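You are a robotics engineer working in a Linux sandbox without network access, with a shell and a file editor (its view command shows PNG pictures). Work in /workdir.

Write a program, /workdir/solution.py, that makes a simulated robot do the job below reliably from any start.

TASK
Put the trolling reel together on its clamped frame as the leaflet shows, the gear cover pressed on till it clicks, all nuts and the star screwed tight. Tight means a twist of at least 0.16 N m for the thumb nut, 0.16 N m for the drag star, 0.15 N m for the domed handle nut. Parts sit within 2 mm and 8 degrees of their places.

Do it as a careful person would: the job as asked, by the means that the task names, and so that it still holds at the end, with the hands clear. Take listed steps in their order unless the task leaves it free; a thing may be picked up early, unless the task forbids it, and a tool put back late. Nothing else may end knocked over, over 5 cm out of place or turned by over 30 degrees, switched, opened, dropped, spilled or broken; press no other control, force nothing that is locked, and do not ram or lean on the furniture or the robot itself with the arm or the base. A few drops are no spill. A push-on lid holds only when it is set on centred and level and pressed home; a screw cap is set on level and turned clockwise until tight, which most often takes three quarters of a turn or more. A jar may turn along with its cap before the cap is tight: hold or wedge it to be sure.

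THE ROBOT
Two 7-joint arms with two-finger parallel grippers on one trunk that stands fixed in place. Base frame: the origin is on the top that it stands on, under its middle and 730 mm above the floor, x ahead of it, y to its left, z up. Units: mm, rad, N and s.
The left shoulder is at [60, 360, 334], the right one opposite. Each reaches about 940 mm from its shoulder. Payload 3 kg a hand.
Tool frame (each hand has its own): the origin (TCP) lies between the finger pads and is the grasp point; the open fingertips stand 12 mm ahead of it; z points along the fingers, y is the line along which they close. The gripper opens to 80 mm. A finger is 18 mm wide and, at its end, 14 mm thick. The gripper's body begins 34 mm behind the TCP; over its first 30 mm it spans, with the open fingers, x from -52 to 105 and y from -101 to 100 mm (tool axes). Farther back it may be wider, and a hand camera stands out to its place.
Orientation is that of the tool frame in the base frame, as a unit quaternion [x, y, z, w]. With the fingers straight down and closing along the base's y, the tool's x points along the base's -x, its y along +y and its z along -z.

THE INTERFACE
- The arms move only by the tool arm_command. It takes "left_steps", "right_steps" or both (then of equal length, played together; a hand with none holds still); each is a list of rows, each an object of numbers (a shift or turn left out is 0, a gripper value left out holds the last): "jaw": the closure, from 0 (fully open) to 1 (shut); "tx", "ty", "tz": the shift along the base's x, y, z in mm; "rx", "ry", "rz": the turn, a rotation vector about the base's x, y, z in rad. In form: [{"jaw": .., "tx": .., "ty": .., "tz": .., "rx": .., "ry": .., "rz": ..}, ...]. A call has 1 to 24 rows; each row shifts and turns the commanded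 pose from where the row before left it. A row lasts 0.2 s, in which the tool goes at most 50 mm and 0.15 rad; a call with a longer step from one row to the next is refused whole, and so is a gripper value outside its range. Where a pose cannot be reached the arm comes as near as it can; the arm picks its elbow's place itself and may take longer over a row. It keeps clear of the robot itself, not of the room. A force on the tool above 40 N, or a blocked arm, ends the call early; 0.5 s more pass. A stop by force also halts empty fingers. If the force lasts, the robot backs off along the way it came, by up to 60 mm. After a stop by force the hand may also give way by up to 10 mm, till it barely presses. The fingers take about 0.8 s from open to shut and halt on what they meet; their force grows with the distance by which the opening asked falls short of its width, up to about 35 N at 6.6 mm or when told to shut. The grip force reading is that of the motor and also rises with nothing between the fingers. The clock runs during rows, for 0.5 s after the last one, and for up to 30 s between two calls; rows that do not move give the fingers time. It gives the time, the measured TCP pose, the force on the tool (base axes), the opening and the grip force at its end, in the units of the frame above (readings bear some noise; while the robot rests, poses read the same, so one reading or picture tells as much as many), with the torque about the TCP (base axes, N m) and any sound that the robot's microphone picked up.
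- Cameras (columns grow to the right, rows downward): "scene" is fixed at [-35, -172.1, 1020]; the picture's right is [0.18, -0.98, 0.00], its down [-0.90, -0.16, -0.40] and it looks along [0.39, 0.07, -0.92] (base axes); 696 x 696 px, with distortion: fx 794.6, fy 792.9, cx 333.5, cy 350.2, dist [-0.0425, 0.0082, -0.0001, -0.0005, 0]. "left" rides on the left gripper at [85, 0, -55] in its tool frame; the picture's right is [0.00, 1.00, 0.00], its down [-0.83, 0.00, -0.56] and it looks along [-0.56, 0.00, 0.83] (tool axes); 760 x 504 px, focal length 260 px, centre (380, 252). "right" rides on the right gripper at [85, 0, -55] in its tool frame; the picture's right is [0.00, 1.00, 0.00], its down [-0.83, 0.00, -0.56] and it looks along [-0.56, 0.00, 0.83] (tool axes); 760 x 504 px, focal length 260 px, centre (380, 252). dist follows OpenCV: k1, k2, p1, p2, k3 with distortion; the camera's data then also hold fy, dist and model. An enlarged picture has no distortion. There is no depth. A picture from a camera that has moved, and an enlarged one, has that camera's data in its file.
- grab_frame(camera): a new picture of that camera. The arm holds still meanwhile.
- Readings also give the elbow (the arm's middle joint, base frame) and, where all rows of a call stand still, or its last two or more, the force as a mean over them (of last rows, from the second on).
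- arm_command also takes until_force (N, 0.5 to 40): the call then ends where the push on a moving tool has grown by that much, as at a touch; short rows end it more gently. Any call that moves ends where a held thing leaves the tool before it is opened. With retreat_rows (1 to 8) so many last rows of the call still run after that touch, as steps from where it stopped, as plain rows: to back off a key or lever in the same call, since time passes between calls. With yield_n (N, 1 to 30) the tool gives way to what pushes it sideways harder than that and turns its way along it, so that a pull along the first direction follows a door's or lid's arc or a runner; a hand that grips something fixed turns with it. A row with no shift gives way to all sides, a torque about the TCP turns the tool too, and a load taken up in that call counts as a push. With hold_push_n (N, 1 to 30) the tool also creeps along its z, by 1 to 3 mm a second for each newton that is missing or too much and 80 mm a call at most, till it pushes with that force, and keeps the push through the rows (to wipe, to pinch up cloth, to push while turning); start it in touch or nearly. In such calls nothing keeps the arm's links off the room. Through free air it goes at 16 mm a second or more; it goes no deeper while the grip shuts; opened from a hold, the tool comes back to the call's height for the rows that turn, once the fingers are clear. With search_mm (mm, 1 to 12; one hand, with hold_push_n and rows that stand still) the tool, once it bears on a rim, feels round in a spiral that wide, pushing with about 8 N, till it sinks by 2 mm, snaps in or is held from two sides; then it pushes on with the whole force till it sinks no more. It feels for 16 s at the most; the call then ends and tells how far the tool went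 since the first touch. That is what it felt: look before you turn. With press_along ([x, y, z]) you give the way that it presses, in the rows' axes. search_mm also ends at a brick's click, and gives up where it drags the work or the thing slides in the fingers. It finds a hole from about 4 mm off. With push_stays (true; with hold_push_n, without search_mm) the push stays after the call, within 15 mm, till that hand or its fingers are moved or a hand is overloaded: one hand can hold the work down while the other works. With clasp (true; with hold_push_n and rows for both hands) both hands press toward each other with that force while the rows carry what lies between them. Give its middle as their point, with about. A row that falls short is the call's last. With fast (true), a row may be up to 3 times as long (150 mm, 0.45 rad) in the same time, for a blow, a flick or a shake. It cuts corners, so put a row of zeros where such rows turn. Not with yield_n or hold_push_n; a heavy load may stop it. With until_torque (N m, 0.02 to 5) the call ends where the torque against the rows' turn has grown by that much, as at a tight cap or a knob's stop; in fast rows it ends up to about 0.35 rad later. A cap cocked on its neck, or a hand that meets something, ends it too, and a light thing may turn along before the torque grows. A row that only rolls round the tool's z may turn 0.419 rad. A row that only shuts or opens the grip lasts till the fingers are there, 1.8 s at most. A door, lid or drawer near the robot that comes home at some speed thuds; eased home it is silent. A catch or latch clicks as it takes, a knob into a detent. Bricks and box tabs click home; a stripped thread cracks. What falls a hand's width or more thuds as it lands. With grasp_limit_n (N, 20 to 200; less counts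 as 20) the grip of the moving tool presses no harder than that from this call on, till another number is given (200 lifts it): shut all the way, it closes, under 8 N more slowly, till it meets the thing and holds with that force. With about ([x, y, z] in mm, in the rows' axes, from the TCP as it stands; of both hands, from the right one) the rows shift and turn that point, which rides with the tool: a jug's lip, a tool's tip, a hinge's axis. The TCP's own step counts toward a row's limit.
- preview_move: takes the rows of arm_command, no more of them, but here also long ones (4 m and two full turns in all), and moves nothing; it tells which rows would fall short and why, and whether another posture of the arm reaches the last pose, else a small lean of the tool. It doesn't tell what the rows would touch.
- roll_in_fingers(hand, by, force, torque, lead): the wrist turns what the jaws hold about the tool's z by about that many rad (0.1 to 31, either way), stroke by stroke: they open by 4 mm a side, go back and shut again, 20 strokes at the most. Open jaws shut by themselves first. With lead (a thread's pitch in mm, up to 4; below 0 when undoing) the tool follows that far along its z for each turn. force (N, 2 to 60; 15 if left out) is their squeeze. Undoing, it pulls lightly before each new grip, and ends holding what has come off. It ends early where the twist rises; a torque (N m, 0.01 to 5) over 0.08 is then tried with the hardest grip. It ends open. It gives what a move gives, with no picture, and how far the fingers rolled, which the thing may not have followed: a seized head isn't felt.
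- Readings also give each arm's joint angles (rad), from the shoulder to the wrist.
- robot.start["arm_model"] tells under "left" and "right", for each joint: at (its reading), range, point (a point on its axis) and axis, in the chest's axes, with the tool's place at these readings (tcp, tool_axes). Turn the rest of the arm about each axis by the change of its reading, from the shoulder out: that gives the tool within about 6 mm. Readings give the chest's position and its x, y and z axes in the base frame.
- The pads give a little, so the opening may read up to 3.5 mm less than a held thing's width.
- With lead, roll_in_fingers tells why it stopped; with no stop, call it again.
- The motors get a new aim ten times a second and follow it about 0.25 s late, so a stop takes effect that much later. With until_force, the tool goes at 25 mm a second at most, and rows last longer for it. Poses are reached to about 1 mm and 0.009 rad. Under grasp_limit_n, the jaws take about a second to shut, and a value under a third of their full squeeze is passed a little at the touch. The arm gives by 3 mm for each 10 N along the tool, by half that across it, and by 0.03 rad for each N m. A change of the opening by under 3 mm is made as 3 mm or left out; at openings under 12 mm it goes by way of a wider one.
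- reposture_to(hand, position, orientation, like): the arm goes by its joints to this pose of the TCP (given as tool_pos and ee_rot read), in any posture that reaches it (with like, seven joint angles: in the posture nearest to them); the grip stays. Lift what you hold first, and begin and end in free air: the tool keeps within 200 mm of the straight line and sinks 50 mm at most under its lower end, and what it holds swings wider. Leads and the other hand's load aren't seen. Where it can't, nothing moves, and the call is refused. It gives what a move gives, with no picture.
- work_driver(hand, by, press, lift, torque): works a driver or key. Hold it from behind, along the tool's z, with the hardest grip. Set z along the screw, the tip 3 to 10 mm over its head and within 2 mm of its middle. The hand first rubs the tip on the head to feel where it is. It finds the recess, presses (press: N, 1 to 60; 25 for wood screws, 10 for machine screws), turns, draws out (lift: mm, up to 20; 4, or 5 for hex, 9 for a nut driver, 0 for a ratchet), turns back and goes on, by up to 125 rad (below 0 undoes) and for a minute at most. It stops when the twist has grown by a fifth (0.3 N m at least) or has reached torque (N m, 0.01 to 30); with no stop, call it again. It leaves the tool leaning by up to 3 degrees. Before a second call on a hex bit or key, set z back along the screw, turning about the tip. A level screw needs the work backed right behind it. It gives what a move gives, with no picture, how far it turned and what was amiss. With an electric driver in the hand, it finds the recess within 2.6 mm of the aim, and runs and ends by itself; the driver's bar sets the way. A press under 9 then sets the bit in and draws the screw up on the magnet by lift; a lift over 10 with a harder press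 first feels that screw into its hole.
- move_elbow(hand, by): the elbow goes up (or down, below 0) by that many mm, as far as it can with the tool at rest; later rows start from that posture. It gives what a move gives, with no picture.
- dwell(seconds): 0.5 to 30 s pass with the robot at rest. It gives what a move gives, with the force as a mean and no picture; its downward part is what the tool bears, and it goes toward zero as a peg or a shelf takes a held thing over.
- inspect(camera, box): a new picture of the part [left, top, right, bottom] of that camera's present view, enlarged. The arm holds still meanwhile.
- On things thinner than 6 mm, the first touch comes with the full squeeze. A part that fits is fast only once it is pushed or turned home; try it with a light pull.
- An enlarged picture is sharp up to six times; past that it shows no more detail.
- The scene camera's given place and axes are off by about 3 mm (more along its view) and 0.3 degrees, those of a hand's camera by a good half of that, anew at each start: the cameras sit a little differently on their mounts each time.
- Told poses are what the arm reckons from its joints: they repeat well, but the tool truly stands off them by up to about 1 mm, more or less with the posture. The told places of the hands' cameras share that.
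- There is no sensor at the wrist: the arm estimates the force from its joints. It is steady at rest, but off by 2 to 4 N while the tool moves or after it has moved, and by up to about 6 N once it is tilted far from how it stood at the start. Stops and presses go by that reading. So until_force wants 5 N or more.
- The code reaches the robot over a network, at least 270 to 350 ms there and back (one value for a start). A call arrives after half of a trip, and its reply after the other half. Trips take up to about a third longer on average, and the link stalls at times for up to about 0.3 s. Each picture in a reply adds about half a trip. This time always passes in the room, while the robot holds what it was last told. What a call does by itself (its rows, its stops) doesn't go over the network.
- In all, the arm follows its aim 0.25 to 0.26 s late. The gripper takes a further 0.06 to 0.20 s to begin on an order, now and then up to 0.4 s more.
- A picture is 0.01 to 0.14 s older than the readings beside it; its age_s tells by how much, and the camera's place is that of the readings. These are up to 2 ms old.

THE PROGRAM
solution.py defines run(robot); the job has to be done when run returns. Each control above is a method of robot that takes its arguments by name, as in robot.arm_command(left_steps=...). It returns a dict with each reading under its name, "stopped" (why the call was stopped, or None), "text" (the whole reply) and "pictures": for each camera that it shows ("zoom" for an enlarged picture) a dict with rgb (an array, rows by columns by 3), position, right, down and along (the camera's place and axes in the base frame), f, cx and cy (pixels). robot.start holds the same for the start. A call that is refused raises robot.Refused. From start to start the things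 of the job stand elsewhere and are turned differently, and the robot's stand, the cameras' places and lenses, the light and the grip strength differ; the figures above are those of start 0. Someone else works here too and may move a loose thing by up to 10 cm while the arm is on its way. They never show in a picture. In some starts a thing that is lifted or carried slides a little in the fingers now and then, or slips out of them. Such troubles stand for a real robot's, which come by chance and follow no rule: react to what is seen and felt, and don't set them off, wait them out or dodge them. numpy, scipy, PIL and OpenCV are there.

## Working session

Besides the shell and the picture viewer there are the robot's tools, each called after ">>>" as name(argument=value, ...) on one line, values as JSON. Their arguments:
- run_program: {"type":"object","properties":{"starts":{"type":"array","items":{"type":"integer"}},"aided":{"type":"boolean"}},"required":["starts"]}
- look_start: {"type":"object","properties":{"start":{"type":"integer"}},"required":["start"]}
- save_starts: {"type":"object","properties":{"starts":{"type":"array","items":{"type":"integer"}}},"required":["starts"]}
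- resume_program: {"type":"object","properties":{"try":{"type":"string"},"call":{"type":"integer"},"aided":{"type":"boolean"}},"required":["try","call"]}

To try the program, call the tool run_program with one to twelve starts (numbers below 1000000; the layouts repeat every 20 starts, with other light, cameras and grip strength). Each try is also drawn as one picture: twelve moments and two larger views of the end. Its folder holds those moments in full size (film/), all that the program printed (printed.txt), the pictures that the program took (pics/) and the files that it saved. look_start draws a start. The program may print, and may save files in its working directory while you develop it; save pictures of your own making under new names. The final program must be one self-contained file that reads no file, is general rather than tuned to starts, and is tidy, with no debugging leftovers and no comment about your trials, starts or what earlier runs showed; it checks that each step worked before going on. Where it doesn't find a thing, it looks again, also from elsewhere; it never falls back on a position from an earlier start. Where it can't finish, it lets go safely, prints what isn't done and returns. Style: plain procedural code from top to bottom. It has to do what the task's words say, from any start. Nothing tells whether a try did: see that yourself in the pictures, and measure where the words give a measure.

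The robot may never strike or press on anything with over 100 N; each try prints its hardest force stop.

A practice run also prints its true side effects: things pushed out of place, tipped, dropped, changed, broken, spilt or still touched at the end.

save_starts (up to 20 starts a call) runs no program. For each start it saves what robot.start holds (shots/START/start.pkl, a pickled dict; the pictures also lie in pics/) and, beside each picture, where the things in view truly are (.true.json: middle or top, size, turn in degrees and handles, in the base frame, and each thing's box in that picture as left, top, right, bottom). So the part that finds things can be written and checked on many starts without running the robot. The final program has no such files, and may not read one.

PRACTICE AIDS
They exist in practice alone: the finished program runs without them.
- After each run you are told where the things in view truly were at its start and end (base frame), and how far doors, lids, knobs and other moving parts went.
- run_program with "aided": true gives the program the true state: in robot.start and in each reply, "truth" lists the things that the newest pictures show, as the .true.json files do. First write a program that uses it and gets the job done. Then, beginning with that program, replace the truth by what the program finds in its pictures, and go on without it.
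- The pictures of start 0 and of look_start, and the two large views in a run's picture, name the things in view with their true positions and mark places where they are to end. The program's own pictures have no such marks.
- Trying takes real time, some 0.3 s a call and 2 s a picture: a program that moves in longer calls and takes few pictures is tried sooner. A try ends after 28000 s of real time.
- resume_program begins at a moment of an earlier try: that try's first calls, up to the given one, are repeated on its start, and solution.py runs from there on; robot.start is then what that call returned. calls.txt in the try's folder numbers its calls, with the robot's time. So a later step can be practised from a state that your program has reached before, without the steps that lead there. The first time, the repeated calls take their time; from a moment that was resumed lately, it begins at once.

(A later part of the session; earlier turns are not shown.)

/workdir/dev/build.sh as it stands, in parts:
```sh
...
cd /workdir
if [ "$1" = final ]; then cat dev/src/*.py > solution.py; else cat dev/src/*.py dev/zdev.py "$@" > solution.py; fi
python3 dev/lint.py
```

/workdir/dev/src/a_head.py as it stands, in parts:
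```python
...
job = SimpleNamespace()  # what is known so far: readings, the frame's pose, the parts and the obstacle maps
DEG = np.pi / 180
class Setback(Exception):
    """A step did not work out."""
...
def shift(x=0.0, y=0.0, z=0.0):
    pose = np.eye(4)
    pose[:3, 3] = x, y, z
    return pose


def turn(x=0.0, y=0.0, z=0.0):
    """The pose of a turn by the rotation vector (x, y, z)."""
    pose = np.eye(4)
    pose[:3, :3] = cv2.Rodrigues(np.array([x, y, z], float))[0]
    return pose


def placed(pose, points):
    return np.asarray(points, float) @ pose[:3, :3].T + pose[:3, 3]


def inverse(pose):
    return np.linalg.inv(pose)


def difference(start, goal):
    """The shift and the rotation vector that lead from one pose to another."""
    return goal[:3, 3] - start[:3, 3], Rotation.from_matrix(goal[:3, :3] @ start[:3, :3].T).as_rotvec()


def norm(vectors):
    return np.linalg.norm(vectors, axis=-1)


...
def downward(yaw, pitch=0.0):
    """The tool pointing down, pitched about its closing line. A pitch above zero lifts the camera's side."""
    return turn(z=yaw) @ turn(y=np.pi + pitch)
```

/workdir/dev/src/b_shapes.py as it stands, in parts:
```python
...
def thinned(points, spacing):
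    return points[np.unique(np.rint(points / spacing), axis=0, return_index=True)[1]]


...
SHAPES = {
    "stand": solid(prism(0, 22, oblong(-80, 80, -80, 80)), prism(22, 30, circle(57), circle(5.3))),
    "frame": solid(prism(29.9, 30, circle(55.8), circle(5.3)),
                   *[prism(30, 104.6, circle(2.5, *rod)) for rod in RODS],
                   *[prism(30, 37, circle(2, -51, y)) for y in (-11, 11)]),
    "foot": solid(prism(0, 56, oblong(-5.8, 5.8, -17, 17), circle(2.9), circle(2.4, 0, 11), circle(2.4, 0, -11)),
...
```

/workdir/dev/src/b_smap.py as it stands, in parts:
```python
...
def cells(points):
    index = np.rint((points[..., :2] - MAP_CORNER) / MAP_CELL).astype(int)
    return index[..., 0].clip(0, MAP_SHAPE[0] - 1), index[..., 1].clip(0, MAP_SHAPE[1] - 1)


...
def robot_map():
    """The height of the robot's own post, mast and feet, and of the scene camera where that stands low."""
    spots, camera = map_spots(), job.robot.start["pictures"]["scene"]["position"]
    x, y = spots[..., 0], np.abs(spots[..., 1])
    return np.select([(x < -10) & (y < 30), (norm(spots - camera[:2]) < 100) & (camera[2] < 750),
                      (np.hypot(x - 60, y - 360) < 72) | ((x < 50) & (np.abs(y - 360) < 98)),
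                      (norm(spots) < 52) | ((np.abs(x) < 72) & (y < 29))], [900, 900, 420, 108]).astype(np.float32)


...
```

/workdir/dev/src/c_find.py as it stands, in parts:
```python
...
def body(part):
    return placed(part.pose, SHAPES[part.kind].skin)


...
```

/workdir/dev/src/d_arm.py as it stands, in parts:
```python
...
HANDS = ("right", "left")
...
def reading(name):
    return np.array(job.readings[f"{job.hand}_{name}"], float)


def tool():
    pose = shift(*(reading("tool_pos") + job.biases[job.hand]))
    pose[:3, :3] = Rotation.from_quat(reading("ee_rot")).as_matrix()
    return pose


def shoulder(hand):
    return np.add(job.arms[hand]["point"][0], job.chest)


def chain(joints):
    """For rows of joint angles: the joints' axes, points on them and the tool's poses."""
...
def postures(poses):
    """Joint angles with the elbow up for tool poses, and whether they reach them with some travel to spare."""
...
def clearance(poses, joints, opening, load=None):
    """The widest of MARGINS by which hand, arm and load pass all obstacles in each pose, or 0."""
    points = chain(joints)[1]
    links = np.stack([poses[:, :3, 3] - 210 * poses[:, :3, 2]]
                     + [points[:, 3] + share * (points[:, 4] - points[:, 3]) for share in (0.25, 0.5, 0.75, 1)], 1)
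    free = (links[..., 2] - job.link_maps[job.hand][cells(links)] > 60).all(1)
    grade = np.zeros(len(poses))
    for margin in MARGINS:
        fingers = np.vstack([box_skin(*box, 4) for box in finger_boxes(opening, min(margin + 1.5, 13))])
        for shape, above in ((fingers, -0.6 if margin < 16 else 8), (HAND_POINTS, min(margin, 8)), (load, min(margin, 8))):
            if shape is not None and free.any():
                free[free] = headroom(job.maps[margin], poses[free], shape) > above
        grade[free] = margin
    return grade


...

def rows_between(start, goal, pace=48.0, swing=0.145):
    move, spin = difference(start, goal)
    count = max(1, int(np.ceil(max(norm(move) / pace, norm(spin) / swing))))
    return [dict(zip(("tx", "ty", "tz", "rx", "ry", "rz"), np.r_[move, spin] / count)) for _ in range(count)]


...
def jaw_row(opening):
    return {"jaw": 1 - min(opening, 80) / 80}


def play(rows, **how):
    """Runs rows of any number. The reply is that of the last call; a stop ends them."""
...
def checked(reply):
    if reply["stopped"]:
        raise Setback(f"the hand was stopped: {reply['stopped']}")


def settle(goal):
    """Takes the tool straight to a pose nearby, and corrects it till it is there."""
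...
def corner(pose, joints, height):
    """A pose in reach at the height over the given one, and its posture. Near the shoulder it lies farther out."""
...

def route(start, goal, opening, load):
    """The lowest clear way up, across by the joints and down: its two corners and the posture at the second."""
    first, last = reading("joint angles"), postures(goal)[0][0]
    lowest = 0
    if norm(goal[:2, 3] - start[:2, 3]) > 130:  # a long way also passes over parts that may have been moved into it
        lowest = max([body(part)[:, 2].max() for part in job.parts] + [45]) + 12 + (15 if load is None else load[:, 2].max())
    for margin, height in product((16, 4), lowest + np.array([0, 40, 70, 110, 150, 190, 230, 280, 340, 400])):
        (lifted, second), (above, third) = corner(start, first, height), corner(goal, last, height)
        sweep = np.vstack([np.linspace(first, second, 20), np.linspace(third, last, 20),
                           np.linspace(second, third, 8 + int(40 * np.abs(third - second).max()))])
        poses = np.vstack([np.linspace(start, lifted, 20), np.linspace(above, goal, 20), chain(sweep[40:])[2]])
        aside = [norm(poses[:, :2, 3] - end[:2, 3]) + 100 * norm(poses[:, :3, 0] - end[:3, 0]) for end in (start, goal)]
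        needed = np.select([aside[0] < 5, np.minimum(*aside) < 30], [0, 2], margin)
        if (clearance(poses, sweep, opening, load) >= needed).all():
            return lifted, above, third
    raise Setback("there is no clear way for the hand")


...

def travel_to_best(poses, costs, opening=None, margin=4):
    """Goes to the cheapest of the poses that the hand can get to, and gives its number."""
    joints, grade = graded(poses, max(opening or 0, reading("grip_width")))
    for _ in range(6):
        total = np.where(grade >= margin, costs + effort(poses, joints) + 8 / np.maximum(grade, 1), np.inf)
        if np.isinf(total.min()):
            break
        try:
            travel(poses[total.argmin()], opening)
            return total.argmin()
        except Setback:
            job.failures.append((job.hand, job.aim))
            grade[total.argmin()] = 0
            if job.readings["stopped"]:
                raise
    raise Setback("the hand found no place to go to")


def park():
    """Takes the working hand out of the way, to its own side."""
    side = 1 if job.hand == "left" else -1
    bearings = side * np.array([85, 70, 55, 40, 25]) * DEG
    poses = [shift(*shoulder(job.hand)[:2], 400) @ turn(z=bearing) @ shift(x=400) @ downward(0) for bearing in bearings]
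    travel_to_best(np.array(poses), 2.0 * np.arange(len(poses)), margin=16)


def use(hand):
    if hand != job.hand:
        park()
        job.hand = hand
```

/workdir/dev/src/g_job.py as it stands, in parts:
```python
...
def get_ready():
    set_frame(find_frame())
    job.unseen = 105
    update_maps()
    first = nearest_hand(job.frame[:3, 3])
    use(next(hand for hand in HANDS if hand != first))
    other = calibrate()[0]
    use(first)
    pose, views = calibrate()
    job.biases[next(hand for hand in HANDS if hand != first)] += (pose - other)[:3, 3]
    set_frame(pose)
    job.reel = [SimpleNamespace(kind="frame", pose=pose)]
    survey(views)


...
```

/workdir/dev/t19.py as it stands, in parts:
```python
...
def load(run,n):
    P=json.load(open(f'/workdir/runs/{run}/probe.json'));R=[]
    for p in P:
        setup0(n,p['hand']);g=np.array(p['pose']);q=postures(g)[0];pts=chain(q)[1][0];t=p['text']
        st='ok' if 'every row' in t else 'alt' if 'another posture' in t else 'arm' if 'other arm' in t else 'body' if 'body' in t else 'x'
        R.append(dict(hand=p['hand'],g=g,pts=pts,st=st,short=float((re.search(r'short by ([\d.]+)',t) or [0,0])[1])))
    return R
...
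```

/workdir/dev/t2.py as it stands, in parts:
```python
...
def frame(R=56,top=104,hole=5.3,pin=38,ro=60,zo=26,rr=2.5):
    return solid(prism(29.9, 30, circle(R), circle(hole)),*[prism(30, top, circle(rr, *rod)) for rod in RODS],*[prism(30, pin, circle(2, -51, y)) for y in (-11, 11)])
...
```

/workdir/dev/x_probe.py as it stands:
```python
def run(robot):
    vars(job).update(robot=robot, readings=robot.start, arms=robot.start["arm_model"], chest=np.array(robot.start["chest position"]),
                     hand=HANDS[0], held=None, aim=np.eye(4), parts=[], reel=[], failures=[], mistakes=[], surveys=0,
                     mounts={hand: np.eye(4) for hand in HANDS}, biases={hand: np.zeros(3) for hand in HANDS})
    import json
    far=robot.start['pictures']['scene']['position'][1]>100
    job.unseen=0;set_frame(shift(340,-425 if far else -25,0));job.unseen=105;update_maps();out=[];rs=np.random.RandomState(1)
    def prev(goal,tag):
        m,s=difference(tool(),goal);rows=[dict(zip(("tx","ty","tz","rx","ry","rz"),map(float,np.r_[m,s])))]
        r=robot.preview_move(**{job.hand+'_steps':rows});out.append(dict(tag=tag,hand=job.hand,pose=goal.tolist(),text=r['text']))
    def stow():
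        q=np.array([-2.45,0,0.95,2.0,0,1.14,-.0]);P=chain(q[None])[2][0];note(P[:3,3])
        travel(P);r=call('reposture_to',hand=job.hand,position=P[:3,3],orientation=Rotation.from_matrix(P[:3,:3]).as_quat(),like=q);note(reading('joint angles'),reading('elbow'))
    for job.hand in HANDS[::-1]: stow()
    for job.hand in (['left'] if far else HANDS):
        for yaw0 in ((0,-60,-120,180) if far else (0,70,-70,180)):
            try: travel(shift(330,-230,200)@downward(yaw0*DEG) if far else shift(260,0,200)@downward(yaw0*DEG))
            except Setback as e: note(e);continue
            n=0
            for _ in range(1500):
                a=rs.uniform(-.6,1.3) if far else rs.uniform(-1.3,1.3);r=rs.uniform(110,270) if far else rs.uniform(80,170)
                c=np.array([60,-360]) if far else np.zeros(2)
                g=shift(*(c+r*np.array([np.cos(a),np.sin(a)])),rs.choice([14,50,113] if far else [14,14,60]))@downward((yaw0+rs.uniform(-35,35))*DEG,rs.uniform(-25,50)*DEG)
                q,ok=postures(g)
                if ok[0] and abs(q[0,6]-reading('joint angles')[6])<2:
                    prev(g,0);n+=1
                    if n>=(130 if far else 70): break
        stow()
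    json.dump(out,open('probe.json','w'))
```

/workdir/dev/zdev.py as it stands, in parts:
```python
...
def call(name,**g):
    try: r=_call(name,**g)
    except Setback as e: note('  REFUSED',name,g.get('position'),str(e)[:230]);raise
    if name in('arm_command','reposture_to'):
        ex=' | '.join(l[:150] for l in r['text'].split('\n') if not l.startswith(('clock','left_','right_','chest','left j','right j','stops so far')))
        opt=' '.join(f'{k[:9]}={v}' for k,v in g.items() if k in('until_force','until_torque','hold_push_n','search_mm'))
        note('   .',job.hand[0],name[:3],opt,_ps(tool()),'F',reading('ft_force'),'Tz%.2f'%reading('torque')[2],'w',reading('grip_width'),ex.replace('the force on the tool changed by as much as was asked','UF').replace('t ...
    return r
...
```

```bash
cd /workdir && cat dev/src/c_fit.py dev/src/c_find.py; cat dev/t15.py dev/t16.py dev/V.py
```

```text
# ---------------------------------------------------------------------------------------------------- pictures

BRIGHTNESS = np.log(np.arange(256, dtype=np.float32) + 16)


def view_of(picture, camera):
    """A picture with its camera's told pose. The camera's name picks the correction of that pose."""
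    pose = shift(*(picture["position"] + job.biases[camera]))
    pose[:3, :3] = Rotation.from_matrix(np.transpose([picture[axis] for axis in ("right", "down", "along")])).as_matrix()
    levels = [np.ascontiguousarray(picture["rgb"], np.uint8)]
    for _ in range(3):
        levels.append(cv2.pyrDown(levels[-1]))
    return SimpleNamespace(told=pose, camera=camera, f=picture["f"], centre=np.array([picture["cx"], picture["cy"]]) - 0.5,
                           levels=levels, size=np.array(levels[0].shape[1::-1]), blockers=[])


def eye_of(view):
    return view.told @ job.mounts[view.camera]


def pixels(view, local):
    """Where points in the camera's frame lie in the picture."""
    return view.centre + view.f * local[..., :2] / np.maximum(local[..., 2:], 1)


def in_picture(view, spots, border=3):
    return ((spots > border) & (spots < view.size - border)).all(-1)


def colours(view, spots, level=0):
    return cv2.remap(view.levels[level], (spots / 2 ** level).astype(np.float32), None, cv2.INTER_LINEAR,
                     borderMode=cv2.BORDER_REPLICATE)


def edges_in(view, shape, pose, others=()):
    """The shape's edges that a view shows. Others are pairs of a shape and its pose that may be in the way."""
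    eye = eye_of(view)
    edges = seen_edges(shape, placed(inverse(pose), eye[:3, 3]))
    edges = edges[in_picture(view, pixels(view, placed(inverse(eye) @ pose, edges[:, 0])))]
    for other, place in [*others, *view.blockers]:
        edges = edges[~hidden(other, placed(inverse(place) @ pose, edges[:, 0]), placed(inverse(place), eye[:3, 3]))]
    return edges


def probe(view, pose, edges, reach):
    """Looks for the picture's edges across those of the model, up to the reach.

    Gives for each piece of edge its place and the way across it in the camera's frame, its length in the picture,
    and how far off in mm the picture's edges lie, with their worth from 0 to 1.
    """
    into = inverse(eye_of(view)) @ pose
    local = placed(into, edges[:, 0])
    spots = pixels(view, local)
    runs = pixels(view, local + edges[:, 1] @ into[:3, :3].T) - spots
    along = unit(runs)
    across = along[:, ::-1] * [1, -1]
    grain = np.median(local[:, 2]) / view.f
    step = max(reach / grain / 6, 0.7)
    level = int(np.clip(np.log2(step) + 0.3, 0, 3))
    count = int(np.ceil(reach / grain / step)) + 2
    offsets = step * np.arange(-count, count + 1)
    lines = spots[:, None] + offsets[:, None] * across[:, None]
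    sides = [BRIGHTNESS[colours(view, lines + side * max(step, 1.2) * along[:, None], level)] for side in (-1, 0, 1)]
    profile = sum(sides) / 3
    strength = norm(profile[:, 2:] - profile[:, :-2]) - 0.7 * norm(sides[2] - sides[0])[:, 1:-1]
    before, middle, after = strength[:, :-2], strength[:, 1:-1], strength[:, 2:]
    between = (0.5 * (after - before) / np.maximum(2 * middle - before - after, 1e-6)).clip(-1, 1)
    peak = (middle >= before) & (middle > after) & (middle > 0)
    return SimpleNamespace(local=local, ways=np.c_[across, -(across * local[:, :2]).sum(1) / local[:, 2]], lengths=norm(runs),
                           misses=(offsets[2:-2] + step * between) * local[:, 2:] / view.f,
                           worth=peak * middle ** 2 / (middle ** 2 + 0.12 ** 2))


def fit(shape, pose, views, spread, reaches, others=(), axes=np.eye(3), mount=False):
    """Moves the shape till its edges lie on those of the views, and gives that pose.

    The spread tells how far the pose may be off along and about the axes. With mount, the camera's own place on
    the hand is corrected too.
    """
    firmness = 1 / np.r_[spread, np.array([2, 2, 2, 0.005, 0.005, 0.005]) if mount else np.full(6, 1e-6)] ** 2
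    total = np.zeros(12)
    for reach in reaches:
        shown = [(view, edges_in(view, shape, pose, others)) for view in views]
        for _ in range(3):
            normal, pull, middle = np.diag(firmness), -firmness * total, placed(pose, shape.middle)
            for view, edges in [pair for pair in shown if len(pair[1]) > 5]:
                found, eye = probe(view, pose, edges, reach), eye_of(view)
                worth = found.worth ** 2 * np.exp(-(found.misses / reach) ** 2)
                misses = found.misses[np.arange(len(edges)), worth.argmax(1)]
                weights = worth.max(1) / (1 + (3 * misses / reach) ** 2) * found.lengths / found.lengths.sum() * 600 / reach ** 2
                turned = found.ways @ eye[:3, :3].T
                slopes = np.c_[turned @ axes, np.cross(placed(eye, found.local) - middle, turned) @ axes,
                               -found.ways, -np.cross(found.local, found.ways)]
                normal += slopes.T @ (slopes * weights[:, None])
                pull += slopes.T @ (weights * misses)
            step = np.linalg.solve(normal, pull)
            total += step
            pose = shift(*(middle + axes @ step[:3])) @ turn(*(axes @ step[3:6])) @ shift(*-middle) @ pose
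            if mount:
                job.mounts[views[0].camera] = job.mounts[views[0].camera] @ shift(*step[6:9]) @ turn(*step[9:])
    return pose


# ---------------------------------------------------------------------------------------------------- finding parts

CELL, LEVEL, WAYS = 2.0, 4.0, 6  # the edge volume's cell, the step between its levels and its number of directions
FLOORS = (0, 8, 16)  # heights that a loose part may rest at


def flattened(view, corner, size, cell, height=0.0):
    """The view as it would lie on a level plane, with x down the rows, and where it covers that plane."""
    into = inverse(eye_of(view)) @ shift(*corner, height)
    lens = np.array([[view.f, 0, view.centre[0]], [0, view.f, view.centre[1]], [0, 0, 1]])
    warp = lens @ np.c_[cell * into[:3, 1], cell * into[:3, 0], into[:3, 3]]
    level = int(np.clip(np.log2(cell * view.f / eye_of(view)[2, 3]), 0, 3))
    warp[:2] /= 2 ** level
    source, how = view.levels[level], cv2.INTER_LINEAR | cv2.WARP_INVERSE_MAP
    covered = cv2.warpPerspective(np.ones(source.shape[:2], np.uint8), warp, tuple(size[::-1]), flags=how)
    return cv2.warpPerspective(source, warp, tuple(size[::-1]), flags=how, borderMode=cv2.BORDER_REPLICATE), covered


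def edge_volume(views, corner, size, levels):
    """For each level, direction and cell: how well the views agree that an edge runs there."""
    layers, border = [], 90
    for view in views:
        eye, start = eye_of(view)[:3, 3], corner - border
        flat, covered = flattened(view, start, 2 * size + 2 * border, CELL / 2)
        flat = cv2.GaussianBlur(BRIGHTNESS[flat], (0, 0), 0.6)
        slopes = [cv2.Sobel(flat, -1, *order) / 4 for order in ((0, 1), (1, 0))]
        xx, xy, yy = [np.einsum("ijk,ijk->ij", slopes[a], slopes[b]) for a, b in ((0, 0), (0, 1), (1, 1))]
        strengths = [np.sqrt(np.abs(xx * np.sin(way) ** 2 - xy * np.sin(2 * way) + yy * np.cos(way) ** 2))
                     for way in np.linspace(0, np.pi, WAYS, endpoint=False, dtype=np.float32)]
        away = norm(start + CELL * grid(*map(np.arange, size + border)) - eye[:2]).reshape(size + border) / eye[2]
        weight = 255 * cv2.erode(covered, np.ones((5, 5)))[::2, ::2] / (1 + away ** 2) ** 3
        maps = [(strength - strengths[way - WAYS // 2] - cv2.GaussianBlur(strength, (0, 0), 2.5) / 2).clip(0) ** 2
                for way, strength in enumerate(strengths)]
        maps = [cv2.dilate(square / (square + 0.12 ** 2), np.ones((3, 3)))[::2, ::2] * weight for square in maps]
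        layers.append((eye, np.array([*maps, weight]).astype(np.uint8)))
    volume = np.zeros((levels, WAYS, *size), np.uint8)
    for level in range(levels):
        total = np.zeros((WAYS + 1, *size), np.float32)
        for eye, maps in layers:
            scale = eye[2] / max(eye[2] - level * LEVEL, 1)
            offset = ((scale - 1) * (corner - eye[:2]) + border) / CELL
            warp = np.array([[scale, 0, offset[1]], [0, scale, offset[0]]])
            for summed, source in zip(total, maps):
                summed += cv2.warpAffine(source, warp, tuple(size[::-1]), flags=cv2.INTER_LINEAR | cv2.WARP_INVERSE_MAP)
        volume[level] = 255 * total[:-1] / (total[-1] + 5)
    return volume


def rests(kind):
    """The ways a part may rest on the plane z = 0 with its middle over the origin, in groups of all its turns."""
    shape = SHAPES[kind]
    step = min(20 * DEG, 4 / shape.radius)
    for lean in (0, *LYING.get(kind, ())):
        period = (360 if lean else PERIODS.get(kind, 1)) * DEG
        pose = turn(y=lean * DEG) @ shift(*-shape.middle)
        pose[2, 3] -= placed(pose, shape.skin)[:, 2].min()
        yield [turn(z=yaw) @ pose for yaw in np.linspace(0, period, int(np.ceil(period / step)), endpoint=False)]


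def hunches(kind, volume, corner, floors, count):
    """The poses in which the part's edges, as seen from above, find most support in the volume."""
    shape, size = SHAPES[kind], np.array(volume.shape[2:])
    pad = int(shape.radius / CELL) + 2
    under = cells(corner + CELL * grid(*map(np.arange, size)).reshape(*size, 2))
    lowest, highest = -widened(-job.ground, 4)[under], widened(job.fixed, 0.7 * shape.radius)[under]
    floors = {floor: (lowest < floor + 4) & (highest > floor - 4) for floor in floors}
    for poses in rests(kind):
        edges = seen_edges(shape, placed(inverse(poses[0]), [1, 1, 300]))
        edges = edges[np.abs(unit(edges[:, 1]) @ poses[0][2, :3]) < 0.5]
        edges = edges[np.linspace(0, len(edges) - 1, min(len(edges), 64)).astype(int)]
        poses = [(shift(z=floor) @ pose, fits) for pose in poses for floor, fits in floors.items()]
        best, which = np.zeros(size, np.uint16), np.zeros(size, np.uint16)
        for number, (pose, fits) in enumerate(poses):
            along = edges[:, 1] @ pose[:3, :3].T
            ways = np.rint(np.arctan2(along[:, 1], along[:, 0]) / np.pi * WAYS).astype(int) % WAYS
            total = np.zeros(size + 2 * pad, np.uint16)
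            for (x, y, level), way in zip(np.rint(placed(pose, edges[:, 0]) / [CELL, CELL, LEVEL]).astype(int), ways):
                total[pad - x:pad - x + size[0], pad - y:pad - y + size[1]] += volume[min(level, len(volume) - 1), way]
            total = total[pad:-pad, pad:-pad] * fits
            which[total > best] = number
            best = np.maximum(best, total)
        for _ in range(count):
            spot = np.unravel_index(best.argmax(), best.shape)
            if best[spot]:
                yield shift(*(corner + CELL * np.array(spot))) @ poses[which[spot]][0]
            cv2.circle(best, (int(spot[1]), int(spot[0])), 5, 0, -1)


def in_sight(point, eyes, heights):
    """From which of the eyes nothing on the height map hides the point."""
    rays = point + np.linspace(0.2, 1, 40)[:, None, None] * (eyes - point)
    return (rays[..., 2] > heights[cells(rays)] - 6).all(0)


def best_views(views, point, count):
    """The views that show the point largest and most nearly from above."""
    def merit(view):
        local = placed(inverse(eye_of(view)), point)
        upward = unit(eye_of(view)[:3, 3] - point)[2]
        shown = local[2] > 0 and in_picture(view, pixels(view, local), 8) and in_sight(point, eye_of(view)[None, :3, 3], job.ground)[0]
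        return shown * upward * view.f / norm(local)

    return [view for view in sorted(views, key=merit)[:-count - 1:-1] if merit(view) > 0]


def agreement(shape, pose, views, slack, others=()):
    """From 0 to 1: how well the shape's edges lie on those of the views, in every direction alike."""
    matched, total = np.zeros(4), np.full(4, 1e-6)
    for view in views:
        edges = edges_in(view, shape, pose, others)
        if len(edges) > 5:
            found = probe(view, pose, edges, 2 * slack)
            worth = (found.worth * np.exp(-0.5 * (found.misses / slack) ** 2)).max(1)
            runs = edges[:, 1] @ pose[:3, :3].T @ eye_of(view)[:3, :3]
            lengthwise = (pose[:3, 1] @ eye_of(view)[:3, :3])[:2] @ [1, 1j]
            ways = np.rint(np.angle(runs[:, :2] @ [1, 1j] * np.conj(lengthwise)) * 4 / np.pi).astype(int) % 4
            matched += np.bincount(ways, found.lengths * worth, 4)
            total += np.bincount(ways, found.lengths, 4)
    return np.exp(np.average(np.log(matched / total + 0.02), weights=np.sqrt(total)))


def refined(kind, pose, views, spread, reaches, others=(), axes=np.eye(3)):
    """Fits a part, first coarsely and then with its teeth. Gives its pose and how well that matches."""
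    shape = SHAPES[kind]
    if kind in TEETH and pose[2, 2] > 0.8:
        count, shape = TEETH[kind]
        pose, reaches = fit(shape, pose, views, spread, reaches[:-1], others, axes), (1.0, 0.7)
        pose = max((pose @ turn(z=step * np.pi / 2 / count) for step in range(4)),
                   key=lambda tried: agreement(shape, tried, views, 0.4, others))
    pose = fit(shape, pose, views, spread, reaches, others, axes)
    return pose, agreement(shape, pose, views, 0.5, others)


def likeness(kind, pose, views):
    """From 0 to 1: how far the part has its colour, for which glare may stand, and its dark spots."""
    upright, spots, alike = pose[2, 2] > 0.8, DARK_SPOTS.get(kind, []), []
    for view in views:
        points = placed(inverse(eye_of(view)) @ pose, [*spots, *SHAPES[kind].skin[::3]])
        seen = colours(view, pixels(view, points)[None])[0].astype(float)
        red, green, blue = np.median(seen, axis=0)
        coldest, warmest, darkest, brightest = TINTS[kind]
        warmth, brightness = (red - blue) / (red + blue + 10), max(red, green, blue)
        tinted = (coldest < warmth < warmest or brightness > 235) and darkest <= brightness < brightest
        spotted = not spots or seen[:len(spots)].max() < 90
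        alike.append((0.5 + 0.5 * tinted) * (0.6 + 0.4 * spotted if upright or kind == "handle" else 0.85))
    return np.mean(alike)


def footing(kind, pose):
    """From 0 to 1: how well the part in this pose rests on something without reaching into it."""
    points = placed(pose, SHAPES[kind].skin)
    sunk = (job.ground[cells(points)] - points[:, 2]).clip(0)
    afloat = (points[:, 2] - job.fixed[cells(points)]).min()
    return 1 / (1 + (np.percentile(sunk, 95) / 4) ** 2) * (0.7 + 0.3 / (1 + (max(afloat, 0) / 4) ** 4))


def candidates(kinds, views, low, high, wide):
    """Poses that parts of these kinds may have between two corners of the table, each with its score, the best first."""
    size, found = np.ceil((high - low) / CELL).astype(int), []
    tallest = max(2 * SHAPES[kind].radius for kind in kinds)
    volume = edge_volume(views, low, size, int(min(tallest + max(FLOORS), 104) / LEVEL) + 1)
    for kind in kinds:
        searches = [(FLOORS, COUNTS.get(kind, 1) + 4)] if wide else [([floor], 2) for floor in FLOORS]
        for pose in [pose for floors, count in searches for pose in hunches(kind, volume, low, floors, count)]:
            near = best_views(views, placed(pose, SHAPES[kind].middle), 4)
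            if near:
                pose, score = refined(kind, pose, near, [3, 3, 1.5, 0.07, 0.07, 0.1], (4, 2, 1.2))
                found.append(SimpleNamespace(kind=kind, pose=pose, score=score * likeness(kind, pose, near) * footing(kind, pose)))
    return sorted(found, key=lambda part: -part.score)


def body(part):
    return placed(part.pose, SHAPES[part.kind].skin)


def middle_of(part):
    return placed(part.pose, SHAPES[part.kind].middle)


def overlap(first, second):
    """Whether two parts would take up the same room."""
    ground = [{tuple(cell) for cell in np.rint(body(part)[:, :2] / 3)} for part in (first, second)]
    return len(ground[0] & ground[1]) > 0.25 * min(map(len, ground))


def chosen(found, known=()):
    """The best candidates that fit together with the known parts, no more of a kind than there are."""
    parts = list(known)
    for part in sorted(found, key=lambda part: -part.score * SHAPES[part.kind].radius ** 0.2):
        if sum(other.kind == part.kind for other in parts) < COUNTS.get(part.kind, 1) and not any(overlap(part, other) for other in parts):
            parts.append(part)
    return parts


def turned_about(point, vector):
    return shift(*point) @ turn(*vector) @ shift(*-np.asarray(point))


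def pinned_down(kind, views, point, reach=20.0):
    """The part of this kind near the point, fitted finely to close views, or None."""
    shape, fits = SHAPES[kind], []
    found = candidates([kind], views, point[:2] - reach - shape.radius, point[:2] + reach + shape.radius, False)
    found = [part for part in found if norm(placed(part.pose, shape.middle) - point) < reach + 10]
    for part in [part for part in found if part.pose[2, 2] > 0.8][:2] + [part for part in found if part.pose[2, 2] <= 0.8][:2]:
        middle = placed(part.pose, shape.middle)
        if part.pose[2, 2] > 0.8:
            level = shift(*middle) @ turn(z=np.arctan2(part.pose[1, 0], part.pose[0, 0])) @ shift(*-shape.middle)
            seeds = [(level, 0.003)] + [(turned_about(middle, (0.25 * np.cos(way), 0.25 * np.sin(way), 0)) @ level, 0.15)
                                        for way in np.arange(6) * 60 * DEG]
        else:
            seeds = [(turned_about(middle, (0, 0, way)) @ part.pose, 0.1) for way in np.arange(8) * 45 * DEG]
        for seed, lean in seeds:
            pose, score = refined(kind, seed, views, [3, 3, 3, lean, lean, 0.2], (np.clip(shape.radius / 6, 3, 8), 3, 1.5, 0.6))
            score *= likeness(kind, pose, views) * footing(kind, pose) * (1 if lean < 0.01 else 0.97 if shape.radius > 30 else 0.88)
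            fits.append(SimpleNamespace(kind=kind, pose=pose, score=score))
    return max(fits, key=lambda part: part.score, default=None)
from V import *
import pickle
def setup(n,hand='right'):
    st=pickle.load(open(f'/workdir/shots/{n}/start.pkl','rb'));job.robot.start=st;job.arms=st['arm_model'];job.chest=np.array(st['chest position']);job.hand=hand;job.readings=st
    job.frame=shift(340,FY.get(n,-25),0);job.ground,job.fixed=fixture_map([]),fixture_map(PEGS)
    job.parts=[];job.reel=[SimpleNamespace(kind='frame',pose=job.frame)]
from t15 import *
import pickle
fits=[r for f in glob.glob('/tmp/cl?.pkl') for r in pickle.load(open(f,'rb'))]
def parts_of(n):
    P=true_parts(n)
    for p in P:
        if p.tilt>3 or p.kind in('cover','star'):
            r=[r for r in fits if r['n']==n and r['kind']==p.kind and norm(r['c']-p.centre)<2]
            if r:
                q=r[0]['pose'];p.pose=shift(*(p.centre-placed(q,SHAPES[p.kind].middle)))@q
    return P

def sequence(n,verbose=False):
    setup(n,'right');job.parts=parts_of(n);job.failures=[];out=[];T=time.time()
    steps=leaflet_steps()
    for step in steps:
        if step.kind=='head plate':
            for p in job.parts:
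                if p.kind!='head plate' and norm(p.pose[:2,3]-job.frame[:2,3])<220 and shut_in(p,steps):
                    w=plan_for(p,[s for s in steps if s.kind==p.kind][0],True)
                    out.append(f"EARLY {p.kind}({p.centre[0]:.0f},{p.centre[1]:.0f}) "+(f"{w.hand[0]}{w.pitch}>({w.spot[0,3]:.0f},{w.spot[1,3]:.0f});" if w else 'NONE;'))
                    if w: p.pose=levelled(p.kind,w.spot)
        cand=[p for p in job.parts if p.kind==step.kind]
        if cand:
            p=cand[0];s=''
            for k in range(3):
                w=plan_for(p,step,False)
                if w is None: s+=' NONE';break
                job.hand=w.hand;s+=f" {w.hand[0]}{w.pitch}/{w.cost:.0f}"
                if w.spot is None: break
                s+=f">({w.spot[0,3]:.0f},{w.spot[1,3]:.0f})";p.pose=levelled(p.kind,w.spot)
            if verbose or not((s[2]=='0' or s[2:4]=='10' or s[2:5]=='-10') and '>' not in s and w.cost<11): out.append(f"{p.kind}({p.centre[0]:.0f},{p.centre[1]:.0f}){'T' if p.tilt>3 else ''}:{s};")
            job.parts=[q for q in job.parts if q is not p]
        step.part=SimpleNamespace(kind=step.kind,pose=step.seat)
        if step.thread:
            update_maps();k=by_hands(strokes,step,62 if step.kind=='star' else 29)
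            if not k: out.append('NOSTROKE '+step.kind)
            elif k[0].pitch or k[0].sweep<1.8: out.append(f"stroke {k[0].hand[0]} {k[0].pitch/DEG:.0f} {k[0].sweep/DEG:.0f};")
            if k: job.hand=k[0].hand
            step.part.pose=shift(z=-step.thread[1])@step.seat
        job.reel.append(step.part)
    print(n,'%.0fs'%(time.time()-T),' '.join(out),flush=True)
if __name__=='__main__':
    for n in map(int,sys.argv[1:]): sequence(n)
"""dev helpers: loads the source pieces as one module"""
import sys,glob,json,types,cv2,numpy as np,os,time
sys.path.insert(0,'/workdir/dev')
import vt,mock
from mont import mont
S=types.ModuleType('S')
for f in sorted(glob.glob('/workdir/dev/src/*.py')): exec(compile(open(f).read(),f,'exec'),S.__dict__)
globals().update({k:v for k,v in S.__dict__.items() if not k.startswith('__')})
np.set_printoptions(precision=2,suppress=True,linewidth=170)
job.mounts={k:np.eye(4) for k in('left','right','scene')};job.biases={k:np.zeros(3) for k in job.mounts};job.failures=[];job.unseen=0;job.held=None
import pickle;job.robot=SimpleNamespace(start=pickle.load(open('/workdir/shots/0/start.pkl','rb')))
NAMES={'reel pillar':'pillar','reel foot':'foot','wound reel spool':'spool','reel head plate':'head plate','small pinion':'pinion','main gear':'main gear','black drag washer':'black washer','steel washer':'steel washer','white spacer sleeve':'sleeve','reel handle':'handle','thumb nut':'thumb nut','gear cover':'cover','drag star':'star','domed handle nut':'domed nut'}
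FY={3:-225,13:-225,6:-425,10:-425}
RUNS={int(d.split('start')[1]):d for d in sorted(glob.glob('/workdir/runs/01[56]_*'))}
def zooms(d):
    fs=sorted(glob.glob(d+'/pics/*_zoom.png'),key=lambda f:int(os.path.basename(f).split('_')[0]))
    out=[]
    for f in fs:
        v=view_of(vt.load(f),'right');v.name=os.path.basename(f)[:-9];out.append(v)
    return out
def true_parts(n):
    out=[]
    for t in mock.truth(n):
        if t['name'] in NAMES:
            k=NAMES[t['name']];yaw=(t['yaw']+90)*DEG
            if k=='cover': yaw=(t['yaw']+90)*DEG
            out.append(SimpleNamespace(kind=k,centre=np.array(t['centre']),tilt=t['tilt'],pose=shift(*t['centre'])@turn(z=yaw)@shift(*-SHAPES[k].middle)))
    return out
def overlay(view,shape,pose,size=400,pad=8,others=(),gamma=.7,text='',col=(0,255,0)):
    into=inverse(eye_of(view))@pose
    u=pixels(view,placed(into,shape.skin));c=(u.min(0)+u.max(0))/2;h=np.ptp(u,axis=0).max()/2*1.15+pad
    s=size/2/h;M=np.array([[s,0,size/2-s*c[0]],[0,s,size/2-s*c[1]]])
    im=cv2.warpAffine(view.levels[0][...,::-1],M,(size,size),flags=cv2.INTER_CUBIC)
    im=(255*(im/255.)**gamma).astype(np.uint8)
    e=edges_in(view,shape,pose,others)
    for p in pixels(view,placed(into,e[:,0])):
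        cv2.circle(im,tuple(np.rint((M@[*p,1])*8).astype(int)),9,col,-1,cv2.LINE_AA,3)
    cv2.putText(im,text,(2,14),0,.5,(255,255,0),1)
    return im
def calibrated(n):
    Z=zooms(RUNS[n]);job.mounts['right']=np.eye(4)
    job.frame=fit(SHAPES['frame'],shift(340,FY.get(n,-25),0),Z[9:14],[5,5,1,.003,.003,.05],(6,3,1.5,.8,.6),mount=True)
    job.ground,job.fixed=fixture_map([]),fixture_map(PEGS)
    return Z
def sees(v,p,minpx=0):
    l=placed(inverse(eye_of(v)),p);return l[2]>0 and in_picture(v,pixels(v,l),20) and v.f/l[2]>minpx
def closeups(Z,p):
    """close-up views aimed at a true part"""
    out=[]
    for v in Z[14:]:
        l=placed(inverse(eye_of(v)),p.centre);u=pixels(v,l)
        if l[2]>0 and norm((u-v.size/2)/v.size)<.13: out.append(v)
    return out
def fit_true(p,vs,shape=None):
    s=shape or SHAPES[p.kind];q=shift(*(job.frame[:3,3]-[340,round((job.frame[1,3]+25)/200)*200-25,0]))@p.pose
    opts=[q]
    if p.kind=='pinion': opts=[q@turn(z=a*DEG) for a in(0,6.4,12.8,19.2)]
    if p.kind in('cover',): opts=[q,shift(*placed(q,s.middle))@turn(z=np.pi)@shift(*-placed(q,s.middle))@q]
    if p.kind=='star': opts=[q,q@turn(z=np.pi/6)]
    r=[fit(s,o,vs,[2,2,1,.003,.003,.05],(2,1,.5)) for o in opts]
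    sc=[agreement(p.kind,o,vs,.3) for o in r]
    return r[np.argmax(sc)],max(sc)
```

```bash
cd /workdir && python3 - <<'E'
import pickle,numpy as np
st=pickle.load(open('shots/0/start.pkl','rb'))
for h in('left','right'): print(h,np.round(st['arm_model'][h]['range'],2).tolist())
E
ls runs | tail -8; cat dev/lint.py
```

```text
left [[-2.86, 2.86], [-1.73, 1.73], [-2.86, 2.86], [0.1, 3.04], [-2.86, 2.86], [-0.58, 3.12], [-3.65, 2.08]]
right [[-2.86, 2.86], [-1.73, 1.73], [-2.86, 2.86], [0.1, 3.04], [-2.86, 2.86], [-0.58, 3.12], [-3.65, 2.08]]
016_start5
016_start6
016_start9
017_start0
017_start6
018_start6
019_start0
019_start6
"""report global names that are used but never defined"""
import sys,symtable,builtins
src=open(sys.argv[1] if len(sys.argv)>1 else 'solution.py').read()
top=symtable.symtable(src,'s','exec')
have={s.get_name() for s in top.get_symbols() if s.is_assigned() or s.is_imported() or s.is_namespace()}|set(dir(builtins))
used=set()
def walk(t):
    for s in t.get_symbols():
        if s.is_referenced() and (s.is_global() or t is top):
            used.add(s.get_name())
            if s.get_name() not in have: print('undefined',s.get_name(),'in',t.get_name())
    for c in t.get_children(): walk(c)
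walk(top)
if len(sys.argv)>2: print('unused',sorted(have-set(dir(builtins))-used))
```

```bash
cd /workdir && python3 - <<'E'
import re
p='dev/src/d_arm.py';s=open(p).read()
a=s.index('def route(');b=s.index('def travel_to_best')
s=s[:a]+'''def swing(first, last):
    """The tool's poses, about a row apart, while the joints go evenly from one posture to another."""
    poses = chain(np.linspace(first, last, 21))[2]
    count = 20 * max(row_count(*pair) for pair in zip(poses, poses[1:]))
    return list(chain(np.linspace(first, last, int(1.1 * count) + 2)[1:])[2])


def route(start, goal, opening, load):
    """The lowest clear way up, across by the joints and down: the poses from its first corner to its second."""
    first, last = reading("joint angles"), postures(goal)[0][0]
    lowest = 0
    if norm(goal[:2, 3] - start[:2, 3]) > 130:  # a long way also passes over parts that may have been moved into it
        lowest = max([body(part)[:, 2].max() for part in job.parts] + [45]) + 12 + (15 if load is None else load[:, 2].max())
    for margin, height in product((16, 4), lowest + np.array([0, 40, 70, 110, 150, 190, 230, 280, 340, 400])):
        (lifted, second), (above, third) = corner(start, first, height), corner(goal, last, height)
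        sweep = np.vstack([np.linspace(first, second, 20), np.linspace(third, last, 20),
                           np.linspace(second, third, 8 + int(40 * np.abs(third - second).max()))])
        poses = np.vstack([np.linspace(start, lifted, 20), np.linspace(above, goal, 20), chain(sweep[40:])[2]])
        aside = [norm(poses[:, :2, 3] - end[:2, 3]) + 100 * norm(poses[:, :3, 0] - end[:3, 0]) for end in (start, goal)]
        needed = np.select([aside[0] < 5, np.minimum(*aside) < 30], [0, 2], margin)
        if (clearance(poses, sweep, opening, load) >= needed).all():
            return [lifted, *swing(second, third)[:-1], above]
    raise Setback("there is no clear way for the hand")


def raise_elbow():
    if abs(reading("joint angles")[2]) > 0.25:
        checked(call("move_elbow", hand=job.hand, by=300))


def travel(goal, opening=None):
    """Takes the tool to a pose by a clear way, with what it holds. Empty fingers go to the opening as it sets off."""
    job.aim, start = goal, tool()
    load = placed(inverse(job.held.grip), thinned(SHAPES[job.held.part.kind].skin, 3)) if job.held else None
    poses = route(start, goal, max(opening or 0, reading("grip_width")), load)
    rows = rows_between(start, poses[0]) if poses[0][2, 3] > start[2, 3] else []
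    if opening and abs(opening - reading("grip_width")) > 2:
        rows.append(jaw_row(opening))
    if rows:
        checked(play(rows))
    checked(play([row for pair in zip(poses, poses[1:]) for row in rows_between(*pair)]))
    raise_elbow()
    if row_count(tool(), poses[-1]) > 0.1:
        settle(poses[-1])
    if poses[-1][2, 3] > goal[2, 3]:
        checked(play(rows_between(tool(), goal)))


'''+s[b:]
s=s.replace('''def rows_between(start, goal, pace=48.0, swing=0.145):
    move, spin = difference(start, goal)
    count = max(1, int(np.ceil(max(norm(move) / pace, norm(spin) / swing))))
    return [dict(zip(("tx", "ty", "tz", "rx", "ry", "rz"), np.r_[move, spin] / count)) for _ in range(count)]
''','''def row_count(start, goal, pace=48.0, twist=0.145):
    move, spin = difference(start, goal)
    return max(norm(move) / pace, norm(spin) / twist)


def rows_between(start, goal, pace=48.0, twist=0.145):
    count = max(1, int(np.ceil(row_count(start, goal, pace, twist))))
    return [dict(zip(("tx", "ty", "tz", "rx", "ry", "rz"), np.hstack(difference(start, goal)) / count)) for _ in range(count)]
''')
s=s.replace('''    free = (links[..., 2] - job.link_maps[job.hand][cells(links)] > 60).all(1)
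''','''    free = ((links[..., 2] - job.link_maps[job.hand][cells(links)] > 60)
            & (norm(links[..., :2] - shoulder(other_hand())[:2]) > 200)).all(1)
''')
s=s.replace('''def shoulder(hand):''','''def other_hand():
    return HANDS[1 - HANDS.index(job.hand)]


def shoulder(hand):''')
a=s.index('def park():');b=s.index('def use(')
s=s[:a]+'''def park():
    """Takes the working hand out of the way, to its own side, and farther back if the frame stands close to its shoulder."""
    side, foot = 1 if job.hand == "left" else -1, shoulder(job.hand)[:2]
    places = [(115, 600, 350)] * int(norm(job.frame[:2, 3] - foot) < 350) + [(bearing, 400, 400) for bearing in (85, 70, 55, 40, 25)]
    poses = [shift(*foot, height) @ turn(z=side * bearing * DEG) @ shift(x=out) @ downward(0) for bearing, out, height in places]
    travel_to_best(np.array(poses), 2.0 * np.arange(len(poses)), margin=16)


'''+s[b:]
open(p,'w').write(s)
p='dev/src/g_job.py';s=open(p).read()
s=s.replace('swing=1','twist=1')
s=s.replace('''    use(next(hand for hand in HANDS if hand != first))
''','''    use(HANDS[1 - HANDS.index(first)])
''').replace("job.biases[next(hand for hand in HANDS if hand != first)]","job.biases[other_hand()]")
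s=s.replace("held=None, aim=np.eye(4),","held=None, aim=np.eye(4), frame=np.eye(4),")
open(p,'w').write(s)
p='dev/src/b_smap.py';s=open(p).read()
s=s.replace('''(np.hypot(x - 60, y - 360) < 72) | ((x < 50) & (np.abs(y - 360) < 98)),
                      (norm(spots) < 52) | ((np.abs(x) < 72) & (y < 29))], [900, 900, 420, 108])''','''(np.hypot(x - 60, y - 360) < 88) | ((x < 50) & (np.abs(y - 360) < 98)),
                      (norm(spots) < 35) | ((np.abs(x) < 72) & (y < 27)), norm(spots) < 52], [900, 900, 420, 108, 52])''')
open(p,'w').write(s)
p='dev/zdev.py';s=open(p).read()
s=s.replace("if name in('arm_command','reposture_to'):","if name in('arm_command','move_elbow'):")
s=s.replace("'w',reading('grip_width'),ex","'w',reading('grip_width'),'q3 %.2f q7 %.2f'%tuple(reading('joint angles')[[2,6]]),ex")
open(p,'w').write(s)
E
cat dev/x_probe.py | head -40; grep -n "def " dev/mock.py
```

```text
def run(robot):
    vars(job).update(robot=robot, readings=robot.start, arms=robot.start["arm_model"], chest=np.array(robot.start["chest position"]),
                     hand=HANDS[0], held=None, aim=np.eye(4), parts=[], reel=[], failures=[], mistakes=[], surveys=0,
                     mounts={hand: np.eye(4) for hand in HANDS}, biases={hand: np.zeros(3) for hand in HANDS})
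    import json
    far=robot.start['pictures']['scene']['position'][1]>100
    job.unseen=0;set_frame(shift(340,-425 if far else -25,0));job.unseen=105;update_maps();out=[];rs=np.random.RandomState(1)
    def prev(goal,tag):
        m,s=difference(tool(),goal);rows=[dict(zip(("tx","ty","tz","rx","ry","rz"),map(float,np.r_[m,s])))]
        r=robot.preview_move(**{job.hand+'_steps':rows});out.append(dict(tag=tag,hand=job.hand,pose=goal.tolist(),text=r['text']))
    def stow():
        q=np.array([-2.45,0,0.95,2.0,0,1.14,-.0]);P=chain(q[None])[2][0];note(P[:3,3])
        travel(P);r=call('reposture_to',hand=job.hand,position=P[:3,3],orientation=Rotation.from_matrix(P[:3,:3]).as_quat(),like=q);note(reading('joint angles'),reading('elbow'))
    for job.hand in HANDS[::-1]: stow()
    for job.hand in (['left'] if far else HANDS):
        for yaw0 in ((0,-60,-120,180) if far else (0,70,-70,180)):
            try: travel(shift(330,-230,200)@downward(yaw0*DEG) if far else shift(260,0,200)@downward(yaw0*DEG))
            except Setback as e: note(e);continue
            n=0
            for _ in range(1500):
                a=rs.uniform(-.6,1.3) if far else rs.uniform(-1.3,1.3);r=rs.uniform(110,270) if far else rs.uniform(80,170)
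                c=np.array([60,-360]) if far else np.zeros(2)
                g=shift(*(c+r*np.array([np.cos(a),np.sin(a)])),rs.choice([14,50,113] if far else [14,14,60]))@downward((yaw0+rs.uniform(-35,35))*DEG,rs.uniform(-25,50)*DEG)
                q,ok=postures(g)
                if ok[0] and abs(q[0,6]-reading('joint angles')[6])<2:
                    prev(g,0);n+=1
                    if n>=(130 if far else 70): break
        stow()
    json.dump(out,open('probe.json','w'))
4:def module(path='/workdir/solution.py'):
6:def truth(n):
14:    def __init__(s,n,m):
16:    def arm_command(s,**k):
31:    def reposture_to(s,hand,position,orientation,like):
34:    def inspect(s,**k): return {}
35:    def grab_frame(s,**k): return s.start
```

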